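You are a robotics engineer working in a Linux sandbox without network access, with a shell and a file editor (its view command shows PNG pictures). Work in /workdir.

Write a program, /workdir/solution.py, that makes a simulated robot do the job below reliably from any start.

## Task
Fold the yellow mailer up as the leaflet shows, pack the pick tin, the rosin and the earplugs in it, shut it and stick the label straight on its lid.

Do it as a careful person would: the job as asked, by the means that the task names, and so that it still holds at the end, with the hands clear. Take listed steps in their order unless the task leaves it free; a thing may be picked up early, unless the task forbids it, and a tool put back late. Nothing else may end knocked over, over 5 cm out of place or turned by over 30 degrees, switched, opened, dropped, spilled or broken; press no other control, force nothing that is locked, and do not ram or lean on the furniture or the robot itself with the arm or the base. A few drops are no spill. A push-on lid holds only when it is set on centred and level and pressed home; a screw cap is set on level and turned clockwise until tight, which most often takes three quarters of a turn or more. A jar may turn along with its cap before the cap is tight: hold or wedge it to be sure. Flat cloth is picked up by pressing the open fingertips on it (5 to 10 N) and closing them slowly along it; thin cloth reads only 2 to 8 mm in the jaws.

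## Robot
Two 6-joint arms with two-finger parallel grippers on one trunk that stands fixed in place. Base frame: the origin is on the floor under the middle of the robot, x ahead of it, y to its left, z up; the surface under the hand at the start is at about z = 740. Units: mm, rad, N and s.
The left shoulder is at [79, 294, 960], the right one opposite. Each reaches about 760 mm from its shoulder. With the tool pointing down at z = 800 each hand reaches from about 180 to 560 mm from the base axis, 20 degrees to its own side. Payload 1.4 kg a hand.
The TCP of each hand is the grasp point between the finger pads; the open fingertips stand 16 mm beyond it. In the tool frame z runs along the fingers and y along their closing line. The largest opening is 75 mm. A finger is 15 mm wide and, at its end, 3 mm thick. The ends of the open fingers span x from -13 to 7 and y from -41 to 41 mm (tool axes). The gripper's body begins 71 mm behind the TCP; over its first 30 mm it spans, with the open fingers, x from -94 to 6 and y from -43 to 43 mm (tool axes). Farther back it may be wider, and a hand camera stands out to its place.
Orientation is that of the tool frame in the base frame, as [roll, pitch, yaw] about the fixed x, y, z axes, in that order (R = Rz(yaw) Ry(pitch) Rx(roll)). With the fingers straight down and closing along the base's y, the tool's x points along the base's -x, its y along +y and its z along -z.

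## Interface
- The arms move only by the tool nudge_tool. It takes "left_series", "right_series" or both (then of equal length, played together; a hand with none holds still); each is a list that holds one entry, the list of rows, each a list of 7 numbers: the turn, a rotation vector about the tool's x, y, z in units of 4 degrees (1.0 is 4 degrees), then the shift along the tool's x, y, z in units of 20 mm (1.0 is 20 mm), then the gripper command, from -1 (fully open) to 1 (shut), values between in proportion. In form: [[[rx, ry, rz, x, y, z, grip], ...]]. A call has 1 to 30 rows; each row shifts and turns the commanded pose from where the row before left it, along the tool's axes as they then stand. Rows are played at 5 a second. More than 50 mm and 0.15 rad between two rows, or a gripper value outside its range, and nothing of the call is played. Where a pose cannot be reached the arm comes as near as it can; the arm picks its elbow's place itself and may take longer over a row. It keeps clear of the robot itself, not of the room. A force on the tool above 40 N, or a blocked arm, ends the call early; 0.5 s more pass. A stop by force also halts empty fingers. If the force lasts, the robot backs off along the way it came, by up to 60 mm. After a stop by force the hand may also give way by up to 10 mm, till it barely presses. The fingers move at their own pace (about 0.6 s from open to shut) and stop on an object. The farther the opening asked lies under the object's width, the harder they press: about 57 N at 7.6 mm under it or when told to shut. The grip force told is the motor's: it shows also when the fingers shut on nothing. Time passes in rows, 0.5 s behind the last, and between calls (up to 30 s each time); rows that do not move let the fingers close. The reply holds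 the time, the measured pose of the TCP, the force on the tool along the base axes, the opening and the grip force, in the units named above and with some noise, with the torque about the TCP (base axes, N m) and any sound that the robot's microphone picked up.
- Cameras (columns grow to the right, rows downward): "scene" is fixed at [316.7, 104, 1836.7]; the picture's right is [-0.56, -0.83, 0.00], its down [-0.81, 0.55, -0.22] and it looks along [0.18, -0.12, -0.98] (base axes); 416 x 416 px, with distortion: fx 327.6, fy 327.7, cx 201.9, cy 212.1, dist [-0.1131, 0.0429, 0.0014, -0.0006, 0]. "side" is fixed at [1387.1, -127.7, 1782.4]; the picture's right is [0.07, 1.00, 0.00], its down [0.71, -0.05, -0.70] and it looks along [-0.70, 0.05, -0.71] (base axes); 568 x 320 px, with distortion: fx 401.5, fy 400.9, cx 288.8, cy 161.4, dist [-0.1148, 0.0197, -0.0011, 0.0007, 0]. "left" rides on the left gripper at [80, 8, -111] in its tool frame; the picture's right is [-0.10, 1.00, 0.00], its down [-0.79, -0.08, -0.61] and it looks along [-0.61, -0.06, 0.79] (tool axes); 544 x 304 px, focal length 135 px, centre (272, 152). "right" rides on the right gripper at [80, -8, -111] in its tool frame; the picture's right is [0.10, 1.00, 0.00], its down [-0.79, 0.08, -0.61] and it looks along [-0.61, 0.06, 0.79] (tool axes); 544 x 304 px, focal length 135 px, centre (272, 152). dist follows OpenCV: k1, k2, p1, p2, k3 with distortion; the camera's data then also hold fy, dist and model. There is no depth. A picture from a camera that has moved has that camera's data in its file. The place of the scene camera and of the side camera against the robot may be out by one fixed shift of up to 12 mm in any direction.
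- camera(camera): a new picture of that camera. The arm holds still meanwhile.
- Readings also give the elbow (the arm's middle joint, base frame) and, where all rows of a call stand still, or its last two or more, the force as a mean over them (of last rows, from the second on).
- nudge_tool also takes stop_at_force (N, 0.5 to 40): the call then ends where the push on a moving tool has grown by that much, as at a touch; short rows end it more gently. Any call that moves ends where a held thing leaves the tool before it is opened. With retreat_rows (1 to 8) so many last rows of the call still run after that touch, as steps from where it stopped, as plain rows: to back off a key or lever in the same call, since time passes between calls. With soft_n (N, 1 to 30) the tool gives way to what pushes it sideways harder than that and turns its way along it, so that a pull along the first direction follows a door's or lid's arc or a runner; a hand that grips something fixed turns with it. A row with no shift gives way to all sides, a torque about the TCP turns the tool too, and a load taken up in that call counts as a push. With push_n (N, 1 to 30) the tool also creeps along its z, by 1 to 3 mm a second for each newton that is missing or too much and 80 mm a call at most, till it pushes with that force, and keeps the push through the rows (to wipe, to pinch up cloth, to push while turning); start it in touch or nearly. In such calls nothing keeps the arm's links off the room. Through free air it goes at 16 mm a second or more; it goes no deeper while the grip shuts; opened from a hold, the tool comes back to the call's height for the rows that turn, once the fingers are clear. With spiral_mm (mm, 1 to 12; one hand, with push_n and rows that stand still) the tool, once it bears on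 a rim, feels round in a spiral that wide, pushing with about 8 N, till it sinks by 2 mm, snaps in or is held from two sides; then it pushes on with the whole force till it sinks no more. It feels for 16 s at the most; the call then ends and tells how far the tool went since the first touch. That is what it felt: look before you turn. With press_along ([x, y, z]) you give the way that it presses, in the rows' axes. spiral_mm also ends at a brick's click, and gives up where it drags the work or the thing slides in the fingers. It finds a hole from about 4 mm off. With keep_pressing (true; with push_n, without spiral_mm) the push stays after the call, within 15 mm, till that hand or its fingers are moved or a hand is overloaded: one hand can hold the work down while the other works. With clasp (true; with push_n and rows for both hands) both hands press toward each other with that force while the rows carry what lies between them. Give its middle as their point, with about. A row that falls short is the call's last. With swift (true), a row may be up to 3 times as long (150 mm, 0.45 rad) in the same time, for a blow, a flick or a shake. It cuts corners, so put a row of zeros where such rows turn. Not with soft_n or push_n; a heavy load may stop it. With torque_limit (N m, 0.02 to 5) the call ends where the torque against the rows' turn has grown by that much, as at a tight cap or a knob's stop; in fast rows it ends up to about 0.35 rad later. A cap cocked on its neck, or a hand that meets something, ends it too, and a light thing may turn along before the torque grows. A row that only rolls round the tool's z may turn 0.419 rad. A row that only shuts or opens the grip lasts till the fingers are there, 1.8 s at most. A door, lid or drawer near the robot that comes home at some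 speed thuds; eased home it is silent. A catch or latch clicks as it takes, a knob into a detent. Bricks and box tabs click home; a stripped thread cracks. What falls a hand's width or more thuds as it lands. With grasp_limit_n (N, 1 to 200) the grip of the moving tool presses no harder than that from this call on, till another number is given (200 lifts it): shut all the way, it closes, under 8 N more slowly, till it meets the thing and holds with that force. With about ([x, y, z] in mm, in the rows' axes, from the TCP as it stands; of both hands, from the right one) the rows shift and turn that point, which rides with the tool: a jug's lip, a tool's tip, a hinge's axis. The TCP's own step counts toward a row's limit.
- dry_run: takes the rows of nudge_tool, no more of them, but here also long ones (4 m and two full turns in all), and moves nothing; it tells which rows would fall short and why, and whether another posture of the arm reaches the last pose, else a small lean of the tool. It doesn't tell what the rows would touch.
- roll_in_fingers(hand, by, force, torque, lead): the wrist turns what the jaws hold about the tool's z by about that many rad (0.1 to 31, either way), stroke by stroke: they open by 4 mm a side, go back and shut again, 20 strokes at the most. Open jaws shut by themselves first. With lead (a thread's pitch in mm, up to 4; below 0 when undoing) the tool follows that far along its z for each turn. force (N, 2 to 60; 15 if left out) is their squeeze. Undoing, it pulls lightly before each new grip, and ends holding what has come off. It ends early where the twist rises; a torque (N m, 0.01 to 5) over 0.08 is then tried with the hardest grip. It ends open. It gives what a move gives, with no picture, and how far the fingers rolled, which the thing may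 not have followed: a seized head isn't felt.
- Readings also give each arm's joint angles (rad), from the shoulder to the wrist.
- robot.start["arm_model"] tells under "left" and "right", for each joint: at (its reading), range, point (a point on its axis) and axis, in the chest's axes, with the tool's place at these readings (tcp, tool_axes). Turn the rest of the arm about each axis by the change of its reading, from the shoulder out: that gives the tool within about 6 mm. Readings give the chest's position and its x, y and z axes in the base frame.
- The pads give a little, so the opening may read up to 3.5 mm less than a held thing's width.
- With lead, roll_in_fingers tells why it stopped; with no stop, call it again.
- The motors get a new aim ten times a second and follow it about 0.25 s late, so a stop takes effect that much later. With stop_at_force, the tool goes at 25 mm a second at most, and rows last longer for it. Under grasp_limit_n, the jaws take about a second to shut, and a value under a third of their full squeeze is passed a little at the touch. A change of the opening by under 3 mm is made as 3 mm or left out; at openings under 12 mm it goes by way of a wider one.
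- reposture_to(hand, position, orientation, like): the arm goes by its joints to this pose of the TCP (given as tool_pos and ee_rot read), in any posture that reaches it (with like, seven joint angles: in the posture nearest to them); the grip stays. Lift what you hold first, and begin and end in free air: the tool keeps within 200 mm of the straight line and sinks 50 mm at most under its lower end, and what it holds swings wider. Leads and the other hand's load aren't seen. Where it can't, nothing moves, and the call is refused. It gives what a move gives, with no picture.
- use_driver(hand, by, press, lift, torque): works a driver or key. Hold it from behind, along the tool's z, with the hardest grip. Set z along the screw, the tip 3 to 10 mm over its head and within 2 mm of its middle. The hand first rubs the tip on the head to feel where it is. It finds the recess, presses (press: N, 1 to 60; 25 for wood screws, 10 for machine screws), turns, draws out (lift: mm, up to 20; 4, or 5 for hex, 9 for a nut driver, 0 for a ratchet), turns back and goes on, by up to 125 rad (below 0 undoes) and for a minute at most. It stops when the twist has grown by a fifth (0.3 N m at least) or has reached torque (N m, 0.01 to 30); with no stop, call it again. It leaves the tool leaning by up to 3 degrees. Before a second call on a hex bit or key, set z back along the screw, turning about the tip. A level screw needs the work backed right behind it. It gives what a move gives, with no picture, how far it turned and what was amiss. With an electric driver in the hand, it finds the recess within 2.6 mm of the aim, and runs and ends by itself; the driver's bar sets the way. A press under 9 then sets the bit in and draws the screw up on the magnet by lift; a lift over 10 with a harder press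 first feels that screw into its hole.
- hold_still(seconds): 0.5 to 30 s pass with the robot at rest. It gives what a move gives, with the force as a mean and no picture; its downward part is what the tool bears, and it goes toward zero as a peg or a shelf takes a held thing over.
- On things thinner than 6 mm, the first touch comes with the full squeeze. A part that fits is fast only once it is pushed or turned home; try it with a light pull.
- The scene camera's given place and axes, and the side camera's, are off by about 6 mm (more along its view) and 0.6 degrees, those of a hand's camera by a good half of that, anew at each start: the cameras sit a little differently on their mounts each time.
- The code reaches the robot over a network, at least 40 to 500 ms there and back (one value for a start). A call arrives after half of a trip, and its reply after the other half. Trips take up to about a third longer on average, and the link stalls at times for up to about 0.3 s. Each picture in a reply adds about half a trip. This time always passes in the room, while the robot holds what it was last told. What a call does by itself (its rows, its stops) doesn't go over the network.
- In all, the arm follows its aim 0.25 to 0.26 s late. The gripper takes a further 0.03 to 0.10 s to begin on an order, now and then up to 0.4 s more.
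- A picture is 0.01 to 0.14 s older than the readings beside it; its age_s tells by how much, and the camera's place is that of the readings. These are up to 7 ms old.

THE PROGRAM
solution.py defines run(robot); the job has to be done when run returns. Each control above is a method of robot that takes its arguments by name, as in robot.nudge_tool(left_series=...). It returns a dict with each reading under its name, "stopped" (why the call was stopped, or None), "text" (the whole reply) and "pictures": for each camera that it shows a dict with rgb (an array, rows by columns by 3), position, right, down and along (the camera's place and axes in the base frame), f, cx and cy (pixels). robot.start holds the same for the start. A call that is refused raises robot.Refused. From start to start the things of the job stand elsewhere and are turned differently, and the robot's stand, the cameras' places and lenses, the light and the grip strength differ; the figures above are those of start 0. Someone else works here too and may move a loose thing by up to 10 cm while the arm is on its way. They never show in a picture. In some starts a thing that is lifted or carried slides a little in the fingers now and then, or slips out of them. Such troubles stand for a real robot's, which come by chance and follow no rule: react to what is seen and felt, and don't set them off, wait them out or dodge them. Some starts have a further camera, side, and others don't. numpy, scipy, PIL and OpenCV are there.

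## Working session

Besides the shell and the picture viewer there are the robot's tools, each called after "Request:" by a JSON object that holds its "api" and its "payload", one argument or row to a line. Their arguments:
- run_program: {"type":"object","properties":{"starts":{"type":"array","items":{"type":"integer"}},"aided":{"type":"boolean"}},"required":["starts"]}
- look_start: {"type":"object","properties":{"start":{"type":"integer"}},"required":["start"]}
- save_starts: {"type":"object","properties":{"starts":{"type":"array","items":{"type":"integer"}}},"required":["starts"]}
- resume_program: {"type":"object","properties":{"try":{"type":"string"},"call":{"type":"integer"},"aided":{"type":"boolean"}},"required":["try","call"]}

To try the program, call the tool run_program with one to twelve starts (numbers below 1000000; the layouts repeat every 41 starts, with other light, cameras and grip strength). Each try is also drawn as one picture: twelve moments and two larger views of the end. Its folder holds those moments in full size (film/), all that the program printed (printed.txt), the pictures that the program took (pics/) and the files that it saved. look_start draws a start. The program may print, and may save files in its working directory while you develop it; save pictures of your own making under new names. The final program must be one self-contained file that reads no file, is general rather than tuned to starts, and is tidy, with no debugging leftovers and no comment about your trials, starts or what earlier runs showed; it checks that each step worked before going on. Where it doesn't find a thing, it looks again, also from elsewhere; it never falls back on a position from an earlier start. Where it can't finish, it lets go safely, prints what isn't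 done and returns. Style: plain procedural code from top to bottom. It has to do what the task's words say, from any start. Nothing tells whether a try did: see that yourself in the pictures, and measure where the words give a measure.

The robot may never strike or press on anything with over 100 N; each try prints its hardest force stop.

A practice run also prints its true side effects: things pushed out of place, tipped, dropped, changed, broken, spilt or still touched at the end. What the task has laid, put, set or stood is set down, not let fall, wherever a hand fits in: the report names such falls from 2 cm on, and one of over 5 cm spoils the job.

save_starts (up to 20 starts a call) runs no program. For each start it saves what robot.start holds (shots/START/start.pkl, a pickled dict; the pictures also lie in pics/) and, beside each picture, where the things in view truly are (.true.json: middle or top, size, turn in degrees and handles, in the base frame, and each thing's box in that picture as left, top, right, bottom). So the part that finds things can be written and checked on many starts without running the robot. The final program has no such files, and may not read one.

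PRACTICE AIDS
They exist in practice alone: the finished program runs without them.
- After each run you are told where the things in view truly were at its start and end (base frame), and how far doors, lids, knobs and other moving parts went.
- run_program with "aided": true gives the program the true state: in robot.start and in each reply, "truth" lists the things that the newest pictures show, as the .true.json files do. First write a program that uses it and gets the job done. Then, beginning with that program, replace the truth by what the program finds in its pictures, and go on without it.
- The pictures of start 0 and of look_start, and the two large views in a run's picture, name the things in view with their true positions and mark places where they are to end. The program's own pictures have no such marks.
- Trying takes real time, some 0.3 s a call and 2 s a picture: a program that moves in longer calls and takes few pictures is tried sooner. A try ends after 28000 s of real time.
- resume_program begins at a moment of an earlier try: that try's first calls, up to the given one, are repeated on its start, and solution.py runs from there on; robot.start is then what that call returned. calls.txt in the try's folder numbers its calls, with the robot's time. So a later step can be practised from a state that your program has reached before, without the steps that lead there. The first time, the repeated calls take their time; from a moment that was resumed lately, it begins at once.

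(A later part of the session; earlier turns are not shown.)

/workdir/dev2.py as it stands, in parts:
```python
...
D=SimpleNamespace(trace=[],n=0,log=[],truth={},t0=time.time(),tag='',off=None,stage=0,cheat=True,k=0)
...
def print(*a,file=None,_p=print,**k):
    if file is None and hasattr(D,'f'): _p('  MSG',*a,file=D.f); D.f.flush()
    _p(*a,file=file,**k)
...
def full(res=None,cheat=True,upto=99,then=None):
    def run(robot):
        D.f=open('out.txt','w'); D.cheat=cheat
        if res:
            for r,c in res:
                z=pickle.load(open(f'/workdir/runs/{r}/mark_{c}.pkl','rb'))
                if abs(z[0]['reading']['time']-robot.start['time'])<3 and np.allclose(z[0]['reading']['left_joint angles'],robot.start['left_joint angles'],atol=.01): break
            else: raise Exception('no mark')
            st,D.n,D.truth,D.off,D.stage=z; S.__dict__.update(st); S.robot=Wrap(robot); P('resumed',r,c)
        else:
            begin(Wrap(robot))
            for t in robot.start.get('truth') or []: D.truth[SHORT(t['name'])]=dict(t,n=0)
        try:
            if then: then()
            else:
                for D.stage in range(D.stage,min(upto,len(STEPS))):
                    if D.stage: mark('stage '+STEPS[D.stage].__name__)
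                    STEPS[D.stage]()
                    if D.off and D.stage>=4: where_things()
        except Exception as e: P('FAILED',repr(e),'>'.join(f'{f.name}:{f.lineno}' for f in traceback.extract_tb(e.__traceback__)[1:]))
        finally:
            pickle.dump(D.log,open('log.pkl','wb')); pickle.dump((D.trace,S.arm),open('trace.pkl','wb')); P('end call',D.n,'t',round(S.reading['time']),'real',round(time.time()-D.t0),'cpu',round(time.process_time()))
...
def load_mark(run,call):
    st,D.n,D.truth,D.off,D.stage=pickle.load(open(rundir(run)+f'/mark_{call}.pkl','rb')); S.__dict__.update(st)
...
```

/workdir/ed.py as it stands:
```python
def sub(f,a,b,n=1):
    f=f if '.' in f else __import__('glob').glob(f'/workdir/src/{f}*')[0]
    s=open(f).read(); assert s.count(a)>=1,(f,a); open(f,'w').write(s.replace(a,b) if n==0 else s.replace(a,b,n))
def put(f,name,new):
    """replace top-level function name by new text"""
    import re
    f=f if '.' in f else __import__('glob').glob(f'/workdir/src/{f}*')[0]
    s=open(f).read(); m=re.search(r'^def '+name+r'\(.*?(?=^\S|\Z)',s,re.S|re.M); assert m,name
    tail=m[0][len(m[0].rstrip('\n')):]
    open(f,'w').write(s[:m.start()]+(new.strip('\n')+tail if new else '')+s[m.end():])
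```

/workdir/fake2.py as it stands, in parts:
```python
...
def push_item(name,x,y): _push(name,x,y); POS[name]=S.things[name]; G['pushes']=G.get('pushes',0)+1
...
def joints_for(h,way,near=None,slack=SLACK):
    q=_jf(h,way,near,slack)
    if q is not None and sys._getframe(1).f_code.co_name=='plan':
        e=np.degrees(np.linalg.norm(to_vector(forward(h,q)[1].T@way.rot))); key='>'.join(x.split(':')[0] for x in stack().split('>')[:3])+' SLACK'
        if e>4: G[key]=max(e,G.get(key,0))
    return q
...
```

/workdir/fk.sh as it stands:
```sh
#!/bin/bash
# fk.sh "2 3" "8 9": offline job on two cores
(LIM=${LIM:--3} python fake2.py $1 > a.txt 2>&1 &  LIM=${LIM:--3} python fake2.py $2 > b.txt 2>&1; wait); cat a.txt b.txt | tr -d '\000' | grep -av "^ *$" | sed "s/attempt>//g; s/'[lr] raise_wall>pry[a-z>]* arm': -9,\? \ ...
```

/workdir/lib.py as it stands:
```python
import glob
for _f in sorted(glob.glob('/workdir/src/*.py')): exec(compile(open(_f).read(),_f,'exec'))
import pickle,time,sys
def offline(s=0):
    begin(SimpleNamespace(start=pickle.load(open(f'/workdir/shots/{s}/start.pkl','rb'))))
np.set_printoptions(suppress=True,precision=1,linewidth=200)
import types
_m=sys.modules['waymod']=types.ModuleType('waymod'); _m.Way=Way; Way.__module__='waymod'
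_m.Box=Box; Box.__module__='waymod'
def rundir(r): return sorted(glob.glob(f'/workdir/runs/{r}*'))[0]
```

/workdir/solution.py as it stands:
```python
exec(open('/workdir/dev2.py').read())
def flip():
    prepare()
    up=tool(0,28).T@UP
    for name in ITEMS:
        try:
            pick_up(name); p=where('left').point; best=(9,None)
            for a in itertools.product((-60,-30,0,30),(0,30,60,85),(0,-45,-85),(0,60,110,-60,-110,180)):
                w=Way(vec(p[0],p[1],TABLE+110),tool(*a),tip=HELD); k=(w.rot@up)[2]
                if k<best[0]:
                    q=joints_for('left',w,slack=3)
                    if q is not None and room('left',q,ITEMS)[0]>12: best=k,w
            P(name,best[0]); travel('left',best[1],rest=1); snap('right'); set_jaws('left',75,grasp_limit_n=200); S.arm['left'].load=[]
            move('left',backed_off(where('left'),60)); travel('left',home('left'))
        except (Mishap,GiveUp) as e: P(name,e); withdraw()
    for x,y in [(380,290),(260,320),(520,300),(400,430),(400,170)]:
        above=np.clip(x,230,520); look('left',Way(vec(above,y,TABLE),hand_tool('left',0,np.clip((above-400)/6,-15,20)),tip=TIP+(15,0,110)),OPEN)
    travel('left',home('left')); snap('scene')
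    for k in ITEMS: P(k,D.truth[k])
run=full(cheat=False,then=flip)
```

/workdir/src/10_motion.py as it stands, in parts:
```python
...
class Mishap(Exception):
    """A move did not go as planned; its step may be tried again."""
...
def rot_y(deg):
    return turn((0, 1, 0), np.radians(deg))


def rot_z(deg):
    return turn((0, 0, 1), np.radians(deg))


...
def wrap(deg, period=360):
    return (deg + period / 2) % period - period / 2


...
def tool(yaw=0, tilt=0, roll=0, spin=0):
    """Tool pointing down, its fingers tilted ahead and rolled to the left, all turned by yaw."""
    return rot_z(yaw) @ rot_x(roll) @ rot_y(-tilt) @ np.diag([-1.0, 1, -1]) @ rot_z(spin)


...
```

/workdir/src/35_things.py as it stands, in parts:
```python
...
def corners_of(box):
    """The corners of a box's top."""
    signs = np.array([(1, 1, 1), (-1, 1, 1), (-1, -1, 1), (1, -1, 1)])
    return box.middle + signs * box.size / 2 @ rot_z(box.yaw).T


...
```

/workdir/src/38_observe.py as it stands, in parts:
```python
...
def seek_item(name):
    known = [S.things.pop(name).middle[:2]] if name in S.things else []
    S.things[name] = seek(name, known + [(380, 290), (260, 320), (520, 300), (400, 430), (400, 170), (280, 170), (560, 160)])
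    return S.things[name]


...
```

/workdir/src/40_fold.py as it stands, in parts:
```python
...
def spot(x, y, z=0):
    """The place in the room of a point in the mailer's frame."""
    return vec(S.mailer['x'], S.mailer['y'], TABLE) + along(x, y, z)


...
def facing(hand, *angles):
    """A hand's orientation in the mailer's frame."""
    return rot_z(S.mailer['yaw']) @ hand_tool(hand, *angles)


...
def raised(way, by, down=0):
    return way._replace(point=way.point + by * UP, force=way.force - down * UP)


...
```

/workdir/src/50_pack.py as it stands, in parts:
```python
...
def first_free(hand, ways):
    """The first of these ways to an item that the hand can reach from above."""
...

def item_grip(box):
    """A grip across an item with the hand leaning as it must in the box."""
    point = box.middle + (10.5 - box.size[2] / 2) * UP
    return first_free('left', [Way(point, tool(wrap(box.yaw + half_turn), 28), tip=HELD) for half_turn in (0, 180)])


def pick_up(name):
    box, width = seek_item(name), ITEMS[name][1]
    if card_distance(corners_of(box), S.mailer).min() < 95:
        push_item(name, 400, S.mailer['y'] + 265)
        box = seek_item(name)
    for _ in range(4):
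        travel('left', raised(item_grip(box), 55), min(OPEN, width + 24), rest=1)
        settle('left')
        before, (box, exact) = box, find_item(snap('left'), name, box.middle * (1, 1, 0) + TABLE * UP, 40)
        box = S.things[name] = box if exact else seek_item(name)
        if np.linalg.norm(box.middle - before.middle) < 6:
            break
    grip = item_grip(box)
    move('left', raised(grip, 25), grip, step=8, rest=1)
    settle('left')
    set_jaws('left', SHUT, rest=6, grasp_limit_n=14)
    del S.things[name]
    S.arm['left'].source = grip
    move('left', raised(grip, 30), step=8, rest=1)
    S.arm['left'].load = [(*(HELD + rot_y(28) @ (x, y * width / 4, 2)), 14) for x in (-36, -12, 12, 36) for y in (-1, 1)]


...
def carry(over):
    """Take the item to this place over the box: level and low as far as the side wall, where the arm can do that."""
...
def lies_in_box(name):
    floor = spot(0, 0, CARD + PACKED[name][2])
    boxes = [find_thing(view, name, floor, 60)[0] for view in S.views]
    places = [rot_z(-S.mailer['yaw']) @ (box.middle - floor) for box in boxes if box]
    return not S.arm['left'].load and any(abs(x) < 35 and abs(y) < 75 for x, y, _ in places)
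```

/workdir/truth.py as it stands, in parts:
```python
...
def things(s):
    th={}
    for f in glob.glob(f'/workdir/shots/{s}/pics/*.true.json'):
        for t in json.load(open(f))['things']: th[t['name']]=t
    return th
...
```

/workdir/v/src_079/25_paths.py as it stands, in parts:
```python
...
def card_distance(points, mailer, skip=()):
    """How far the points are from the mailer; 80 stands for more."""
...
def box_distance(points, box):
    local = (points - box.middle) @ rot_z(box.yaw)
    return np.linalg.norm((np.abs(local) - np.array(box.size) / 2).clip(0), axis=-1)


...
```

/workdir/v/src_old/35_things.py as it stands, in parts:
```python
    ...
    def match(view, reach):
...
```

```bash
cd /workdir && python - <<'E'
from ed import *
sub('50',"""    box, width = seek_item(name), ITEMS[name][1]
    if card_distance(corners_of(box), S.mailer).min() < 95:
        push_item(name, 400, S.mailer['y'] + 265)
        box = seek_item(name)
    for _ in range(4):
""","""    box, width = seek_item(name), ITEMS[name][1]
    try:
        item_grip(name, box)
    except Mishap:
        push_item(name, 370, S.mailer['y'] + 235)
        box = seek_item(name)
    for _ in range(4):
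""")
put('50','item_grip','''
def item_grip(name, box):
    """A grip across an item with the hand leaning as it must in the box."""
    point = box.middle + (10.5 - box.size[2] / 2) * UP
    fingers = [point + rot_z(box.yaw) @ (0, side * (box.size[1] / 2 + 10), 0) for side in (1, -1)]
    if any(box_distance(np.array(fingers), S.things[other]).min() < 8 for other in ITEMS if other in S.things and other != name):
        raise Mishap(f'the {name} lies too near another item')
    return first_free('left', [Way(point, tool(wrap(box.yaw + half_turn), 28), tip=HELD) for half_turn in (0, 180)])
''')
sub('50',"raised(item_grip(box), 55)","raised(item_grip(name, box), 55)")
sub('50',"grip = item_grip(box)","grip = item_grip(name, box)")
sub('50',"abs(x) < 35 and abs(y) < 75","abs(x) < 45 and abs(y) < 85")
sub('dev2.py',"st,D.n,D.truth,D.off,D.stage=z; S.__dict__.update(st);","st,D.n,D.truth,D.off,D.stage=z; S.fallen=[]; S.__dict__.update(st);")
E
grep -n "find_thing\|item_grip" fake2.py; ./fk.sh "1 3" "14 29" 2>&1 | cut -c1-300 | tail -30
cat > t.py <<'E'
exec(open('/workdir/dev2.py').read())
import re
_t=travel
for run in sorted(glob.glob('runs/085*')):
    out=[]
    for l in open(run+'/out.txt'):
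        m=re.match(r'== (\d+) .* packing the (.*)',l)
        if not m: continue
        load_mark(os.path.basename(run),int(m[1])); name=m[2]
        if name not in S.things: continue
        try: g=item_grip(name,S.things[name])
        except Mishap as e: out.append(str(e)); continue
        S.arm['left'].goal=joints_for('left',raised(g,30)); S.arm['left'].opening=ITEMS[name][1]; width=ITEMS[name][1]
        S.arm['left'].load = [(*(HELD + rot_y(28) @ (x, y * width / 4, 2)), 14) for x in (-36, -12, 12, 36) for y in (-1, 1)]
        S.reading=dict(S.reading); q=np.zeros(7); q[JOINTS]=S.arm['left'].goal-S.arm['left'].offset; S.reading['left_joint angles']=q
        def move(*a,**k): out.append('level')
        def travel(*a,**k): out.append('TRAVEL')
        x,y,z=PACKED[name]; carry(raised(Way(spot(x, y, CARD + z + 10.5), facing('left', 0, 28), tip=HELD),92-z)); out.append(round(S.things[name].yaw))
    print(run[9:],*out)
E
python t.py
```

```text
23:def find_thing(v,name,near,within):
33:def find_label(v): return find_thing(v,'label',0,0)
1 [385.  23.] end call 476 t 1155  
     {pushes: 3, raise_wall>put_at SLACK: 12, raise_wall>pinch SLACK: 17, raise_wall SLACK: 4, shut_lid>fold_tuck SLACK: 5}
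3 [385.   0.] end call 479 t 1173  
     {pushes: 3, l make_room>push_item>hold STRETCH: 19, l make_room>push_item STRETCH: 38, raise_wall>put_at SLACK: 12, raise_wall>pinch SLACK: 5, fold_ear>bend_over SLACK: 5}
14 [385.   0.] end call 478 t 1159  
     {pushes: 3, raise_wall>put_at SLACK: 12, raise_wall>pinch SLACK: 5, fold_ear>bend_over SLACK: 5}
29 [385.   0.] end call 464 t 1138  
     {pushes: 3, l make_room>push_item>hold STRETCH: 58, l make_room>push_item STRETCH: 67, raise_wall>pinch SLACK: 5, fold_ear>bend_over SLACK: 5}
start1
start10 level -45 level -67 level -74
start12 level 82 level -89 level 83
start17 level -89 level 37 level -89
start2 level 84 level 40 level -77
start22 level 82 level 21 level -72
start29 level -82 level -9 level -54
start3 level -53 level 24 level -79
start33 level 63 level 56 level 88
start36 level -89 level -75 level 81
start7 level -76 level -39 level 71
start8 level -59 level 81 level 87
```

```bash
cd /workdir && printf "exec(open('/workdir/dev2.py').read())\nrun=full(cheat=False)\n" > solution.py
```

```text
(no output)
```

Request:
{"api": "run_program", "payload": {
  "starts": [1,3,8,4,5,14,19,26,30,38,24,11],
  "aided": true
}}

```text
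start 1: the program ran to its end; ended at 1512 s after 776 calls; force stops 0; side effects: none; picture: runs/087_start1/film.png
truly, at the start (base frame, mm): yellow mailer middle [391.0, -91.0, 741.0], turned -117.0 degrees; pick tin middle [278.0, 279.0, 748.0], turned -72.0 degrees; yellow mailer inside top [394.0, -92.0, 743.0], turned -117.0 degrees; rosin middle [478.0, 334.0, 748.0], turned 64.0 degrees; earplugs middle [366.0, 343.0, 748.0], turned -103.0 degrees; label middle [369.0, -373.0, 815.0], turned -102.0 degrees; yellow mailer right front ear middle [248.0, -159.0, 741.0], turned to -0.0 degrees (shut 90.0, open 0.0); yellow mailer front wall middle [306.0, -46.0, 741.0], turned to 0.0 degrees (shut 90.0, open 0.0); yellow mailer right outer wall middle [326.0, -215.0, 741.0], turned to -0.0 degrees (shut 90.0, open 0.0); yellow mailer left front ear middle [365.0, 65.0, 741.0], turned to -0.0 degrees (shut 90.0, open 0.0); yellow mailer right wall top middle [307.0, -251.0, 741.0], turned to 0.0 degrees (shut 90.0, open 0.0); yellow mailer left inner wall middle [492.0, 105.0, 741.0], turned to 0.0 degrees (shut 90.0, open 0.0); yellow mailer right inner wall middle [289.0, -286.0, 741.0], turned to 0.0 degrees (shut 90.0, open 0.0); yellow mailer right back ear middle [416.0, -246.0, 741.0], turned to 0.0 degrees (shut 90.0, open 0.0); yellow mailer back wall middle [476.0, -135.0, 741.0], turned to -0.0 degrees (shut 90.0, open 0.0); yellow mailer left wall top middle [474.0, 70.0, 741.0], turned to 0.0 degrees (shut 90.0, open 0.0)
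truly, at the end (base frame, mm): yellow mailer middle [371.0, -28.0, 741.0], turned -69.0 degrees; pick tin middle [387.0, -51.0, 751.0], turned 19.0 degrees; yellow mailer inside top [375.0, -26.0, 743.0], turned -69.0 degrees; earplugs middle [381.0, -46.0, 768.0], turned -161.0 degrees; label middle [378.0, -49.0, 815.0], turned -69.0 degrees; yellow mailer right wall top middle [407.0, -121.0, 816.0], turned to 89.6 degrees (shut 90.0, open 0.0); yellow mailer left wall top middle [336.0, 66.0, 816.0], turned to 85.2 degrees (shut 90.0, open 0.0); yellow mailer right front ear middle [376.0, -133.0, 777.0], turned to 89.5 degrees (shut 90.0, open 0.0); yellow mailer left back ear middle [366.0, 77.0, 777.0], turned to 89.5 degrees (shut 90.0, open 0.0); yellow mailer right outer wall middle [408.0, -125.0, 779.0], turned to 89.6 degrees (shut 90.0, open 0.0); yellow mailer right lid wing middle [405.0, -114.0, 786.0], turned to 89.2 degrees (shut 90.0, open 0.0); yellow mailer left outer wall middle [335.0, 69.0, 779.0], turned to 89.7 degrees (shut 90.0, open 0.0); yellow mailer left lid wing middle [340.0, 59.0, 786.0], turned to 89.2 degrees (shut 90.0, open 0.0); yellow mailer right inner wall middle [405.0, -118.0, 779.0], turned to 89.8 degrees (shut 90.0, open 0.0); yellow mailer left inner wall middle [337.0, 62.0, 780.0], turned to 94.2 degrees (shut 90.0, open 0.0); label feeder middle [406.0, -381.0, 777.0], turned -102.0 degrees
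truly, parts that move: yellow mailer right front ear turns from 90 (shut) to 0 (open) degrees: -0 at the start, -22.6 to 148.3 on the way, 89.5 at the end; yellow mailer front wall turns from 90 (shut) to 0 (open) degrees: 0 at the start, 0 to 142.1 on the way, 89.4 at the end; yellow mailer right outer wall turns from 90 (shut) to 0 (open) degrees: -0 at the start, -0 to 90.4 on the way, 89.6 at the end; yellow mailer left front ear turns from 90 (shut) to 0 (open) degrees: -0 at the start, -1.2 to 147 on the way, 89.5 at the end; yellow mailer right wall top turns from 90 (shut) to 0 (open) degrees: 0 at the start, -2.5 to 89.8 on the way, 89.6 at the end; yellow mailer left inner wall turns from 90 (shut) to 0 (open) degrees: 0 at the start, 0 to 127.9 on the way, 94.2 at the end; yellow mailer right inner wall turns from 90 (shut) to 0 (open) degrees: 0 at the start, 0 to 139.7 on the way, 89.8 at the end; yellow mailer right back ear turns from 90 (shut) to 0 (open) degrees: 0 at the start, -1.1 to 141.8 on the way, 89.5 at the end

start 3: the program ran to its end; ended at 1477 s after 727 calls; force stops 0; side effects: none; picture: runs/087_start3/film.png
truly, at the start (base frame, mm): yellow mailer middle [464.0, -165.0, 741.0], turned -112.0 degrees; pick tin middle [383.0, 191.0, 748.0], turned -86.0 degrees; yellow mailer inside top [468.0, -167.0, 743.0], turned -112.0 degrees; rosin middle [593.0, 224.0, 748.0], turned 21.0 degrees; earplugs middle [485.0, 150.0, 748.0], turned -80.0 degrees; label middle [455.0, -516.0, 815.0], turned -103.0 degrees; yellow mailer right front ear middle [329.0, -247.0, 741.0], turned to -0.0 degrees (shut 90.0, open 0.0); yellow mailer right outer wall middle [412.0, -296.0, 741.0], turned to -0.0 degrees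 (shut 90.0, open 0.0); yellow mailer right wall top middle [397.0, -333.0, 741.0], turned to 0.0 degrees (shut 90.0, open 0.0); yellow mailer right inner wall middle [382.0, -370.0, 741.0], turned to 0.0 degrees (shut 90.0, open 0.0); yellow mailer front wall middle [375.0, -129.0, 741.0], turned to 0.0 degrees (shut 90.0, open 0.0); yellow mailer right back ear middle [505.0, -318.0, 741.0], turned to 0.0 degrees (shut 90.0, open 0.0); yellow mailer back wall middle [553.0, -201.0, 741.0], turned to -0.0 degrees (shut 90.0, open 0.0); yellow mailer left front ear middle [423.0, -13.0, 741.0], turned to -0.0 degrees (shut 90.0, open 0.0); yellow mailer right lid wing middle [596.0, -347.0, 741.0], turned to 0.0 degrees (shut 90.0, open 0.0); yellow mailer left outer wall middle [517.0, -35.0, 741.0], turned to -0.0 degrees (shut 90.0, open 0.0)
truly, at the end (base frame, mm): yellow mailer middle [422.0, -5.0, 741.0], turned -87.0 degrees; pick tin middle [326.0, 352.0, 748.0], turned -54.0 degrees; yellow mailer inside top [426.0, -5.0, 743.0], turned -87.0 degrees; rosin middle [537.0, 350.0, 748.0], turned 22.0 degrees; earplugs middle [435.0, 348.0, 748.0], turned -79.0 degrees; label middle [455.0, -516.0, 815.0], turned -103.0 degrees; yellow mailer left lid wing middle [487.0, 118.0, 872.0], turned to -12.6 degrees (shut 90.0, open 0.0); yellow mailer right lid wing middle [495.0, -121.0, 872.0], turned to 0.0 degrees (shut 90.0, open 0.0); yellow mailer left wall top middle [416.0, 95.0, 815.0], turned to 92.2 degrees (shut 90.0, open 0.0); yellow mailer right inner wall middle [435.0, -226.0, 742.0], turned to -0.0 degrees (shut 90.0, open 0.0); yellow mailer right wall top middle [432.0, -186.0, 742.0], turned to -0.1 degrees (shut 90.0, open 0.0); yellow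 mailer right front ear middle [394.0, -108.0, 778.0], turned to 87.9 degrees (shut 90.0, open 0.0); yellow mailer left outer wall middle [416.0, 98.0, 779.0], turned to 89.6 degrees (shut 90.0, open 0.0); yellow mailer right back ear middle [462.0, -104.0, 778.0], turned to 87.4 degrees (shut 90.0, open 0.0); yellow mailer left back ear middle [450.0, 96.0, 778.0], turned to 89.5 degrees (shut 90.0, open 0.0); yellow mailer left inner wall middle [416.0, 91.0, 779.0], turned to 87.2 degrees (shut 90.0, open 0.0)
truly, parts that move: yellow mailer right front ear turns from 90 (shut) to 0 (open) degrees: -0 at the start, -23.1 to 148.1 on the way, 87.9 at the end; yellow mailer right outer wall turns from 90 (shut) to 0 (open) degrees: -0 at the start, -0 to 0.9 on the way, 0 at the end; yellow mailer right wall top turns from 90 (shut) to 0 (open) degrees: 0 at the start, -0.1 to 0.2 on the way, -0.1 at the end; yellow mailer right inner wall turns from 90 (shut) to 0 (open) degrees: 0 at the start, 0 to 0.1 on the way, -0 at the end; yellow mailer front wall turns from 90 (shut) to 0 (open) degrees: 0 at the start, 0 to 143.4 on the way, 88.4 at the end; yellow mailer right back ear turns from 90 (shut) to 0 (open) degrees: 0 at the start, -11.8 to 147.2 on the way, 87.4 at the end; yellow mailer back wall turns from 90 (shut) to 0 (open) degrees: -0 at the start, -0 to 141.7 on the way, 87 at the end; yellow mailer left front ear turns from 90 (shut) to 0 (open) degrees: -0 at the start, -1.2 to 145 on the way, 89.5 at the end

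start 8: the program ran to its end; ended at 1651 s after 809 calls; force stops 3, the hardest at 48 N; side effects: none; picture: runs/087_start8/film.png
truly, at the start (base frame, mm): yellow mailer middle [459.0, -125.0, 741.0], turned -115.0 degrees; pick tin middle [366.0, 216.0, 748.0], turned -76.0 degrees; yellow mailer inside top [463.0, -127.0, 743.0], turned -115.0 degrees; rosin middle [574.0, 251.0, 748.0], turned 81.0 degrees; earplugs middle [483.0, 216.0, 748.0], turned -92.0 degrees; label middle [480.0, -531.0, 815.0], turned -72.0 degrees; yellow mailer right inner wall middle [365.0, -324.0, 741.0], turned to 0.0 degrees (shut 90.0, open 0.0); yellow mailer right wall top middle [382.0, -288.0, 741.0], turned to 0.0 degrees (shut 90.0, open 0.0); label feeder middle [516.0, -519.0, 777.0], turned -72.0 degrees; yellow mailer right outer wall middle [399.0, -252.0, 741.0], turned to -0.0 degrees (shut 90.0, open 0.0); yellow mailer right front ear middle [320.0, -199.0, 741.0], turned to -0.0 degrees (shut 90.0, open 0.0); yellow mailer right back ear middle [491.0, -280.0, 741.0], turned to 0.0 degrees (shut 90.0, open 0.0)
truly, at the end (base frame, mm): yellow mailer middle [400.0, 72.0, 741.0], turned -52.0 degrees; pick tin middle [418.0, 42.0, 751.0], turned 34.0 degrees; yellow mailer inside top [403.0, 74.0, 743.0], turned -52.0 degrees; rosin middle [388.0, 105.0, 751.0], turned 35.0 degrees; earplugs middle [411.0, 45.0, 768.0], turned -147.0 degrees; label middle [480.0, -531.0, 815.0], turned -72.0 degrees; yellow mailer left lid wing middle [349.0, 149.0, 852.0], turned to 90.0 degrees (shut 90.0, open 0.0); yellow mailer right lid wing middle [463.0, 2.0, 852.0], turned to 87.0 degrees (shut 90.0, open 0.0); yellow mailer left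 wall top middle [338.0, 151.0, 816.0], turned to 82.4 degrees (shut 90.0, open 0.0); yellow mailer right wall top middle [461.0, -7.0, 816.0], turned to 83.8 degrees (shut 90.0, open 0.0); yellow mailer left back ear middle [364.0, 171.0, 777.0], turned to 89.5 degrees (shut 90.0, open 0.0); yellow mailer right front ear middle [435.0, -27.0, 777.0], turned to 89.5 degrees (shut 90.0, open 0.0); yellow mailer left outer wall middle [336.0, 153.0, 779.0], turned to 89.7 degrees (shut 90.0, open 0.0); yellow mailer left inner wall middle [340.0, 148.0, 780.0], turned to 97.0 degrees (shut 90.0, open 0.0); yellow mailer tuck flap middle [377.0, 54.0, 928.0], turned to 39.0 degrees (shut 90.0, open 0.0); yellow mailer right outer wall middle [463.0, -10.0, 779.0], turned to 89.7 degrees (shut 90.0, open 0.0)
truly, parts that move: yellow mailer right inner wall turns from 90 (shut) to 0 (open) degrees: 0 at the start, 0 to 140.6 on the way, 95.6 at the end; yellow mailer right wall top turns from 90 (shut) to 0 (open) degrees: 0 at the start, -2.7 to 84.9 on the way, 83.8 at the end; yellow mailer right outer wall turns from 90 (shut) to 0 (open) degrees: -0 at the start, -0 to 90.4 on the way, 89.7 at the end; yellow mailer right front ear turns from 90 (shut) to 0 (open) degrees: -0 at the start, -23.7 to 157.5 on the way, 89.5 at the end; yellow mailer right back ear turns from 90 (shut) to 0 (open) degrees: 0 at the start, -1.1 to 130.8 on the way, 89.5 at the end; yellow mailer front wall turns from 90 (shut) to 0 (open) degrees: 0 at the start, 0 to 142.7 on the way, 89.5 at the end; yellow mailer right lid wing turns from 90 (shut) to 0 (open) degrees: 0 at the start, 0 to 143.9 on the way, 87 at the end; yellow mailer back wall turns from 90 (shut) to 0 (open) degrees: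 -0 at the start, -0 to 142.5 on the way, 89.8 at the end
raising the front wall: a pose was out of reach
folding in the right front ear: stopped in row 4 (right hand): the force on the tool passed its limit at 48 N (the readings are from after the stop); the commanded pose is now the measured one
shutting the lid: the tuck flap has slipped
shutting the lid: the fingers missed the card
shutting the lid: the fingers missed the card
shutting the lid: the right hand cannot reach [519.  16. 912.]

start 4: the program ran to its end; ended at 1663 s after 896 calls; force stops 2, the hardest at 40 N; side effects: none; picture: runs/087_start4/film.png
truly, at the start (base frame, mm): yellow mailer middle [441.0, -37.0, 741.0], turned -57.0 degrees; pick tin middle [345.0, 313.0, 748.0], turned -84.0 degrees; yellow mailer inside top [444.0, -35.0, 743.0], turned -57.0 degrees; rosin middle [521.0, 333.0, 748.0], turned -46.0 degrees; earplugs middle [428.0, 282.0, 748.0], turned -91.0 degrees; label middle [386.0, -393.0, 815.0], turned -70.0 degrees; yellow mailer front wall middle [361.0, -89.0, 741.0], turned to 0.0 degrees (shut 90.0, open 0.0); yellow mailer left front ear middle [292.0, 17.0, 741.0], turned to -0.0 degrees (shut 90.0, open 0.0); yellow mailer right front ear middle [431.0, -194.0, 741.0], turned to -0.0 degrees (shut 90.0, open 0.0); yellow mailer left outer wall middle [364.0, 81.0, 741.0], turned to -0.0 degrees (shut 90.0, open 0.0); yellow mailer left wall top middle [342.0, 115.0, 741.0], turned to 0.0 degrees (shut 90.0, open 0.0); yellow mailer left inner wall middle [320.0, 148.0, 741.0], turned to 0.0 degrees (shut 90.0, open 0.0); yellow mailer right outer wall middle [518.0, -154.0, 741.0], turned to -0.0 degrees (shut 90.0, open 0.0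); yellow mailer back wall middle [521.0, 16.0, 741.0], turned to -0.0 degrees (shut 90.0, open 0.0); yellow mailer left back ear middle [451.0, 121.0, 741.0], turned to 0.0 degrees (shut 90.0, open 0.0); yellow mailer right wall top middle [540.0, -188.0, 741.0], turned to 0.0 degrees (shut 90.0, open 0.0)
truly, at the end (base frame, mm): yellow mailer middle [466.0, 88.0, 741.0], turned -92.0 degrees; pick tin middle [465.0, 45.0, 751.0], turned 178.0 degrees; yellow mailer inside top [470.0, 88.0, 743.0], turned -92.0 degrees; rosin middle [472.0, 123.0, 751.0], turned -3.0 degrees; earplugs middle [476.0, 51.0, 768.0], turned 179.0 degrees; label middle [386.0, -393.0, 815.0], turned -70.0 degrees; yellow mailer left lid wing middle [473.0, 180.0, 849.0], turned to 89.0 degrees (shut 90.0, open 0.0); yellow mailer left wall top middle [469.0, 188.0, 816.0], turned to 85.8 degrees (shut 90.0, open 0.0); yellow mailer right lid wing middle [466.0, -5.0, 849.0], turned to 87.5 degrees (shut 90.0, open 0.0); yellow mailer right wall top middle [462.0, -12.0, 815.0], turned to 91.9 degrees (shut 90.0, open 0.0); yellow mailer left front ear middle [436.0, 189.0, 777.0], turned to 89.5 degrees (shut 90.0, open 0.0); yellow mailer left outer wall middle [469.0, 192.0, 779.0], turned to 89.6 degrees (shut 90.0, open 0.0); yellow mailer left inner wall middle [469.0, 184.0, 780.0], turned to 93.6 degrees (shut 90.0, open 0.0); yellow mailer right front ear middle [429.0, -11.0, 777.0], turned to 89.5 degrees (shut 90.0, open 0.0); yellow mailer right outer wall middle [462.0, -15.0, 779.0], turned to 89.6 degrees (shut 90.0, open 0.0); yellow mailer left back ear middle [501.0, 187.0, 777.0], turned to 89.5 degrees (shut 90.0, open 0.0)
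truly, parts that move: yellow mailer front wall turns from 90 (shut) to 0 (open) degrees: 0 at the start, 0 to 142.1 on the way, 89.6 at the end; yellow mailer left front ear turns from 90 (shut) to 0 (open) degrees: -0 at the start, -1.2 to 148.2 on the way, 89.5 at the end; yellow mailer right front ear turns from 90 (shut) to 0 (open) degrees: -0 at the start, -23.4 to 155.8 on the way, 89.5 at the end; yellow mailer left outer wall turns from 90 (shut) to 0 (open) degrees: -0 at the start, -0 to 91.9 on the way, 89.6 at the end; yellow mailer left wall top turns from 90 (shut) to 0 (open) degrees: 0 at the start, -1.9 to 86.6 on the way, 85.8 at the end; yellow mailer left inner wall turns from 90 (shut) to 0 (open) degrees: 0 at the start, 0 to 128.7 on the way, 93.6 at the end; yellow mailer right outer wall turns from 90 (shut) to 0 (open) degrees: -0 at the start, -0 to 90.4 on the way, 89.6 at the end; yellow mailer back wall turns from 90 (shut) to 0 (open) degrees: -0 at the start, -0 to 141.7 on the way, 91 at the end
raising the front wall: a pose was out of reach
folding in the right front ear: stopped in row 3 (right hand): the force on the tool passed its limit at 40 N (the readings are from after the stop); the commanded pose is now the measured one
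shutting the lid: the tuck flap has slipped
shutting the lid: the tuck flap has slipped
shutting the lid: the fingers missed the card
shutting the lid: the tuck flap has slipped

start 5: the program ran to its end; ended at 1521 s after 814 calls; force stops 0; side effects: none; picture: runs/087_start5/film.png
truly, at the start (base frame, mm): yellow mailer middle [372.0, -95.0, 741.0], turned -97.0 degrees; pick tin middle [273.0, 215.0, 748.0], turned -95.0 degrees; yellow mailer inside top [376.0, -95.0, 743.0], turned -97.0 degrees; rosin middle [497.0, 245.0, 748.0], turned -30.0 degrees; earplugs middle [360.0, 230.0, 748.0], turned -86.0 degrees; label middle [372.0, -469.0, 815.0], turned -77.0 degrees; yellow mailer right outer wall middle [354.0, -234.0, 741.0], turned to -0.0 degrees (shut 90.0, open 0.0); yellow mailer right front ear middle [262.0, -209.0, 741.0], turned to -0.0 degrees (shut 90.0, open 0.0); yellow mailer right wall top middle [349.0, -274.0, 741.0], turned to 0.0 degrees (shut 90.0, open 0.0); yellow mailer right back ear middle [450.0, -232.0, 741.0], turned to 0.0 degrees (shut 90.0, open 0.0); yellow mailer front wall middle [277.0, -83.0, 741.0], turned to 0.0 degrees (shut 90.0, open 0.0); yellow mailer back wall middle [467.0, -107.0, 741.0], turned to -0.0 degrees (shut 90.0, open 0.0); yellow mailer right inner wall middle [344.0, -314.0, 741.0], turned to 0.0 degrees (shut 90.0, open 0.0); yellow mailer left inner wall middle [399.0, 124.0, 741.0], turned to 0.0 degrees (shut 90.0, open 0.0); yellow mailer left front ear middle [293.0, 42.0, 741.0], turned to -0.0 degrees (shut 90.0, open 0.0); yellow mailer left wall top middle [394.0, 84.0, 741.0], turned to 0.0 degrees (shut 90.0, open 0.0)
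truly, at the end (base frame, mm): yellow mailer middle [382.0, -21.0, 741.0], turned -71.0 degrees; pick tin middle [399.0, -43.0, 751.0], turned 18.0 degrees; yellow mailer inside top [386.0, -19.0, 743.0], turned -71.0 degrees; rosin middle [374.0, 14.0, 751.0], turned 18.0 degrees; earplugs middle [407.0, -35.0, 768.0], turned 18.0 degrees; label middle [384.0, -46.0, 815.0], turned -71.0 degrees; yellow mailer left wall top middle [349.0, 74.0, 816.0], turned to 84.5 degrees (shut 90.0, open 0.0); yellow mailer right wall top middle [415.0, -115.0, 816.0], turned to 84.9 degrees (shut 90.0, open 0.0); yellow mailer right front ear middle [383.0, -126.0, 777.0], turned to 89.5 degrees (shut 90.0, open 0.0); yellow mailer left back ear middle [379.0, 85.0, 777.0], turned to 89.5 degrees (shut 90.0, open 0.0); yellow mailer left outer wall middle [348.0, 77.0, 779.0], turned to 89.7 degrees (shut 90.0, open 0.0); yellow mailer left lid wing middle [353.0, 67.0, 786.0], turned to 89.2 degrees (shut 90.0, open 0.0); yellow mailer right outer wall middle [416.0, -118.0, 779.0], turned to 89.7 degrees (shut 90.0, open 0.0); yellow mailer left inner wall middle [350.0, 71.0, 780.0], turned to 95.0 degrees (shut 90.0, open 0.0); yellow mailer right lid wing middle [414.0, -107.0, 786.0], turned to 89.2 degrees (shut 90.0, open 0.0); yellow mailer right inner wall middle [413.0, -112.0, 780.0], turned to 94.5 degrees (shut 90.0, open 0.0)
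truly, parts that move: yellow mailer right outer wall turns from 90 (shut) to 0 (open) degrees: -0 at the start, -1.2 to 90.4 on the way, 89.7 at the end; yellow mailer right front ear turns from 90 (shut) to 0 (open) degrees: -0 at the start, -25.1 to 142.3 on the way, 89.5 at the end; yellow mailer right wall top turns from 90 (shut) to 0 (open) degrees: 0 at the start, -2.4 to 86 on the way, 84.9 at the end; yellow mailer right back ear turns from 90 (shut) to 0 (open) degrees: 0 at the start, -1.1 to 143.6 on the way, 89.5 at the end; yellow mailer front wall turns from 90 (shut) to 0 (open) degrees: 0 at the start, 0 to 141.9 on the way, 89.3 at the end; yellow mailer back wall turns from 90 (shut) to 0 (open) degrees: -0 at the start, -0.2 to 142.3 on the way, 91 at the end; yellow mailer right inner wall turns from 90 (shut) to 0 (open) degrees: 0 at the start, 0 to 140.4 on the way, 94.5 at the end; yellow mailer left inner wall turns from 90 (shut) to 0 (open) degrees: 0 at the start, 0 to 130 on the way, 95 at the end
packing the rosin: the rosin is not in the fingers

start 14: the program ran to its end; ended at 1713 s after 846 calls; force stops 0; side effects: none; picture: runs/087_start14/film.png
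truly, at the start (base frame, mm): yellow mailer middle [416.0, -164.0, 741.0], turned -111.0 degrees; pick tin middle [300.0, 264.0, 748.0], turned -82.0 degrees; yellow mailer inside top [420.0, -166.0, 743.0], turned -111.0 degrees; rosin middle [525.0, 276.0, 748.0], turned -165.0 degrees; earplugs middle [428.0, 204.0, 748.0], turned -85.0 degrees; label middle [398.0, -473.0, 815.0], turned -92.0 degrees; yellow mailer front wall middle [327.0, -130.0, 741.0], turned to 0.0 degrees (shut 90.0, open 0.0); yellow mailer right front ear middle [283.0, -249.0, 741.0], turned to -0.0 degrees (shut 90.0, open 0.0); yellow mailer left front ear middle [373.0, -12.0, 741.0], turned to -0.0 degrees (shut 90.0, open 0.0); yellow mailer right outer wall middle [367.0, -295.0, 741.0], turned to -0.0 degrees (shut 90.0, open 0.0); yellow mailer left outer wall middle [466.0, -33.0, 741.0], turned to -0.0 degrees (shut 90.0, open 0.0); yellow mailer left inner wall middle [495.0, 42.0, 741.0], turned to 0.0 degrees (shut 90.0, open 0.0); yellow mailer back wall middle [506.0, -198.0, 741.0], turned to -0.0 degrees (shut 90.0, open 0.0); yellow mailer right wall top middle [352.0, -333.0, 741.0], turned to 0.0 degrees (shut 90.0, open 0.0); yellow mailer left wall top middle [481.0, 5.0, 741.0], turned to 0.0 degrees (shut 90.0, open 0.0); yellow mailer right back ear middle [460.0, -316.0, 741.0], turned to 0.0 degrees (shut 90.0, open 0.0)
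truly, at the end (base frame, mm): yellow mailer middle [381.0, -34.0, 741.0], turned -69.0 degrees; pick tin middle [396.0, -53.0, 751.0], turned 19.0 degrees; yellow mailer inside top [385.0, -33.0, 743.0], turned -69.0 degrees; rosin middle [375.0, 6.0, 751.0], turned -160.0 degrees; label middle [388.0, -57.0, 815.0], turned -70.0 degrees; yellow mailer right wall top middle [417.0, -128.0, 816.0], turned to 81.7 degrees (shut 90.0, open 0.0); yellow mailer left wall top middle [346.0, 60.0, 816.0], turned to 82.0 degrees (shut 90.0, open 0.0); yellow mailer right front ear middle [386.0, -139.0, 777.0], turned to 89.5 degrees (shut 90.0, open 0.0); yellow mailer left back ear middle [376.0, 71.0, 777.0], turned to 89.5 degrees (shut 90.0, open 0.0); yellow mailer right outer wall middle [418.0, -131.0, 779.0], turned to 89.7 degrees (shut 90.0, open 0.0); yellow mailer right lid wing middle [415.0, -120.0, 786.0], turned to 89.2 degrees (shut 90.0, open 0.0); yellow mailer right inner wall middle [415.0, -124.0, 780.0], turned to 97.7 degrees (shut 90.0, open 0.0); yellow mailer left outer wall middle [345.0, 63.0, 779.0], turned to 89.7 degrees (shut 90.0, open 0.0); yellow mailer left lid wing middle [351.0, 51.0, 786.0], turned to 92.5 degrees (shut 90.0, open 0.0); yellow mailer left inner wall middle [347.0, 56.0, 780.0], turned to 97.4 degrees (shut 90.0, open 0.0); yellow mailer right back ear middle [446.0, -117.0, 777.0], turned to 89.5 degrees (shut 90.0, open 0.0)
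truly, parts that move: yellow mailer front wall turns from 90 (shut) to 0 (open) degrees: 0 at the start, 0 to 142.5 on the way, 89.4 at the end; yellow mailer right front ear turns from 90 (shut) to 0 (open) degrees: -0 at the start, -23.4 to 152.2 on the way, 89.5 at the end; yellow mailer left front ear turns from 90 (shut) to 0 (open) degrees: -0 at the start, -1.2 to 139.5 on the way, 89.5 at the end; yellow mailer right outer wall turns from 90 (shut) to 0 (open) degrees: -0 at the start, -0 to 90.4 on the way, 89.7 at the end; yellow mailer left outer wall turns from 90 (shut) to 0 (open) degrees: -0 at the start, -0 to 91.4 on the way, 89.7 at the end; yellow mailer left inner wall turns from 90 (shut) to 0 (open) degrees: 0 at the start, 0 to 128.7 on the way, 97.4 at the end; yellow mailer back wall turns from 90 (shut) to 0 (open) degrees: -0 at the start, -0.1 to 142.1 on the way, 91 at the end; yellow mailer right wall top turns from 90 (shut) to 0 (open) degrees: 0 at the start, -2.7 to 82.4 on the way, 81.7 at the end

start 19: the program ran to its end; ended at 1642 s after 857 calls; force stops 0; side effects: none; picture: runs/087_start19/film.png
truly, at the start (base frame, mm): yellow mailer middle [372.0, 39.0, 741.0], turned -117.0 degrees; pick tin middle [282.0, 346.0, 748.0], turned -72.0 degrees; yellow mailer inside top [376.0, 37.0, 743.0], turned -117.0 degrees; rosin middle [502.0, 444.0, 748.0], turned 179.0 degrees; earplugs middle [382.0, 408.0, 748.0], turned -92.0 degrees; label middle [358.0, -331.0, 815.0], turned -78.0 degrees; yellow mailer right front ear middle [231.0, -32.0, 741.0], turned to -0.0 degrees (shut 90.0, open 0.0); yellow mailer right outer wall middle [309.0, -87.0, 741.0], turned to -0.0 degrees (shut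 90.0, open 0.0); yellow mailer right wall top middle [291.0, -123.0, 741.0], turned to 0.0 degrees (shut 90.0, open 0.0); yellow mailer right inner wall middle [273.0, -158.0, 741.0], turned to 0.0 degrees (shut 90.0, open 0.0); yellow mailer front wall middle [287.0, 82.0, 741.0], turned to 0.0 degrees (shut 90.0, open 0.0); yellow mailer right back ear middle [400.0, -117.0, 741.0], turned to 0.0 degrees (shut 90.0, open 0.0); yellow mailer back wall middle [458.0, -5.0, 741.0], turned to -0.0 degrees (shut 90.0, open 0.0); yellow mailer right lid wing middle [489.0, -154.0, 741.0], turned to 0.0 degrees (shut 90.0, open 0.0); yellow mailer left front ear middle [345.0, 194.0, 741.0], turned to -0.0 degrees (shut 90.0, open 0.0); yellow mailer left outer wall middle [436.0, 164.0, 741.0], turned to -0.0 degrees (shut 90.0, open 0.0)
truly, at the end (base frame, mm): yellow mailer middle [385.0, -13.0, 741.0], turned -66.0 degrees; pick tin middle [402.0, -39.0, 751.0], turned 23.0 degrees; yellow mailer inside top [388.0, -11.0, 743.0], turned -66.0 degrees; rosin middle [375.0, 21.0, 751.0], turned -156.0 degrees; earplugs middle [397.0, -30.0, 768.0], turned -158.0 degrees; label middle [386.0, -30.0, 819.0], turned -66.0 degrees; yellow mailer right wall top middle [426.0, -104.0, 816.0], turned to 82.2 degrees (shut 90.0, open 0.0); yellow mailer left wall top middle [343.0, 78.0, 816.0], turned to 85.9 degrees (shut 90.0, open 0.0); label feeder middle [395.0, -323.0, 777.0], turned -78.0 degrees; yellow mailer right front ear middle [396.0, -118.0, 777.0], turned to 89.5 degrees (shut 90.0, open 0.0); yellow mailer left back ear middle [373.0, 91.0, 777.0], turned to 89.5 degrees (shut 90.0, open 0.0); yellow mailer right lid wing middle [423.0, -97.0, 789.0],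 turned to 90.2 degrees (shut 90.0, open 0.0); yellow mailer right outer wall middle [427.0, -107.0, 779.0], turned to 89.7 degrees (shut 90.0, open 0.0); yellow mailer left lid wing middle [347.0, 71.0, 789.0], turned to 89.3 degrees (shut 90.0, open 0.0); yellow mailer left outer wall middle [342.0, 81.0, 779.0], turned to 89.6 degrees (shut 90.0, open 0.0); yellow mailer right inner wall middle [424.0, -101.0, 780.0], turned to 97.2 degrees (shut 90.0, open 0.0)
truly, parts that move: yellow mailer right front ear turns from 90 (shut) to 0 (open) degrees: -0 at the start, -23.6 to 148.5 on the way, 89.5 at the end; yellow mailer right outer wall turns from 90 (shut) to 0 (open) degrees: -0 at the start, -1 to 90.4 on the way, 89.7 at the end; yellow mailer right wall top turns from 90 (shut) to 0 (open) degrees: 0 at the start, -2.7 to 83.1 on the way, 82.2 at the end; yellow mailer right inner wall turns from 90 (shut) to 0 (open) degrees: 0 at the start, -0.2 to 139.7 on the way, 97.2 at the end; yellow mailer front wall turns from 90 (shut) to 0 (open) degrees: 0 at the start, -0.1 to 141 on the way, 89.4 at the end; yellow mailer right back ear turns from 90 (shut) to 0 (open) degrees: 0 at the start, -1.1 to 151.4 on the way, 89.5 at the end; yellow mailer back wall turns from 90 (shut) to 0 (open) degrees: -0 at the start, -0.2 to 141.4 on the way, 90.9 at the end; yellow mailer right lid wing turns from 90 (shut) to 0 (open) degrees: 0 at the start, 0 to 153.3 on the way, 90.2 at the end

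start 26: the program ran to its end; ended at 1626 s after 885 calls; force stops 0; side effects: none; picture: runs/087_start26/film.png
truly, at the start (base frame, mm): yellow mailer middle [444.0, -20.0, 742.0], turned -123.0 degrees; pick tin middle [369.0, 296.0, 748.0], turned -77.0 degrees; yellow mailer inside top [448.0, -22.0, 743.0], turned -123.0 degrees; rosin middle [569.0, 385.0, 748.0], turned 156.0 degrees; earplugs middle [475.0, 286.0, 748.0], turned -92.0 degrees; label middle [461.0, -295.0, 815.0], turned -118.0 degrees; label feeder middle [494.0, -313.0, 777.0], turned -118.0 degrees; yellow mailer right inner wall middle [325.0, -206.0, 742.0], turned to -0.0 degrees (shut 90.0, open 0.0); yellow mailer right wall top middle [346.0, -172.0, 742.0], turned to -0.0 degrees (shut 90.0, open 0.0); yellow mailer right outer wall middle [368.0, -138.0, 742.0], turned to 0.0 degrees (shut 90.0, open 0.0); yellow mailer right back ear middle [455.0, -178.0, 742.0], turned to -0.0 degrees (shut 90.0, open 0.0); yellow mailer right lid wing middle [539.0, -224.0, 742.0], turned to -0.0 degrees (shut 90.0, open 0.0); yellow mailer right front ear middle [296.0, -75.0, 742.0], turned to -0.0 degrees (shut 90.0, open 0.0)
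truly, at the end (base frame, mm): yellow mailer middle [395.0, -20.0, 741.0], turned -65.0 degrees; pick tin middle [413.0, -45.0, 751.0], turned 23.0 degrees; yellow mailer inside top [399.0, -18.0, 743.0], turned -65.0 degrees; rosin middle [386.0, 13.0, 751.0], turned -157.0 degrees; earplugs middle [407.0, -39.0, 768.0], turned -157.0 degrees; label middle [390.0, -47.0, 815.0], turned -66.0 degrees; yellow mailer left wall top middle [353.0, 71.0, 816.0], turned to 85.6 degrees (shut 90.0, open 0.0); yellow mailer right wall top middle [437.0, -111.0, 816.0], turned to 82.4 degrees (shut 90.0, open 0.0); yellow mailer left back ear middle [382.0, 84.0, 777.0], turned to 89.5 degrees (shut 90.0, open 0.0); yellow mailer left outer wall middle [351.0, 74.0, 779.0], turned to 89.6 degrees (shut 90.0, open 0.0); yellow mailer left lid wing middle [358.0, 65.0, 786.0], turned to 89.4 degrees (shut 90.0, open 0.0); yellow mailer right front ear middle [407.0, -124.0, 777.0], turned to 89.5 degrees (shut 90.0, open 0.0); yellow mailer left inner wall middle [354.0, 68.0, 780.0], turned to 93.8 degrees (shut 90.0, open 0.0); label feeder middle [494.0, -313.0, 777.0], turned -118.0 degrees; yellow mailer right outer wall middle [439.0, -114.0, 779.0], turned to 89.7 degrees (shut 90.0, open 0.0); yellow mailer right lid wing middle [435.0, -102.0, 786.0], turned to 90.2 degrees (shut 90.0, open 0.0)
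truly, parts that move: yellow mailer right inner wall turns from 90 (shut) to 0 (open) degrees: -0 at the start, -0 to 140.9 on the way, 97 at the end; yellow mailer right wall top turns from 90 (shut) to 0 (open) degrees: -0 at the start, -2.2 to 82.6 on the way, 82.4 at the end; yellow mailer right outer wall turns from 90 (shut) to 0 (open) degrees: 0 at the start, -0.5 to 90.4 on the way, 89.7 at the end; yellow mailer right back ear turns from 90 (shut) to 0 (open) degrees: -0 at the start, -1.1 to 154 on the way, 89.5 at the end; yellow mailer right lid wing turns from 90 (shut) to 0 (open) degrees: -0 at the start, -0 to 151.8 on the way, 90.2 at the end; yellow mailer right front ear turns from 90 (shut) to 0 (open) degrees: -0 at the start, -22.6 to 142.5 on the way, 89.5 at the end; yellow mailer left front ear turns from 90 (shut) to 0 (open) degrees: -0 at the start, -1.2 to 146.1 on the way, 89.5 at the end; yellow mailer front wall turns from 90 (shut) to 0 (open) degrees: -0 at the start, -0.3 to 142.7 on the way, 89.4 at the end
folding the right side: the inner wall does not roll in

start 30: the program ran to its end; ended at 1454 s after 773 calls; force stops 1, the hardest at 40 N; side effects: none; picture: runs/087_start30/film.png
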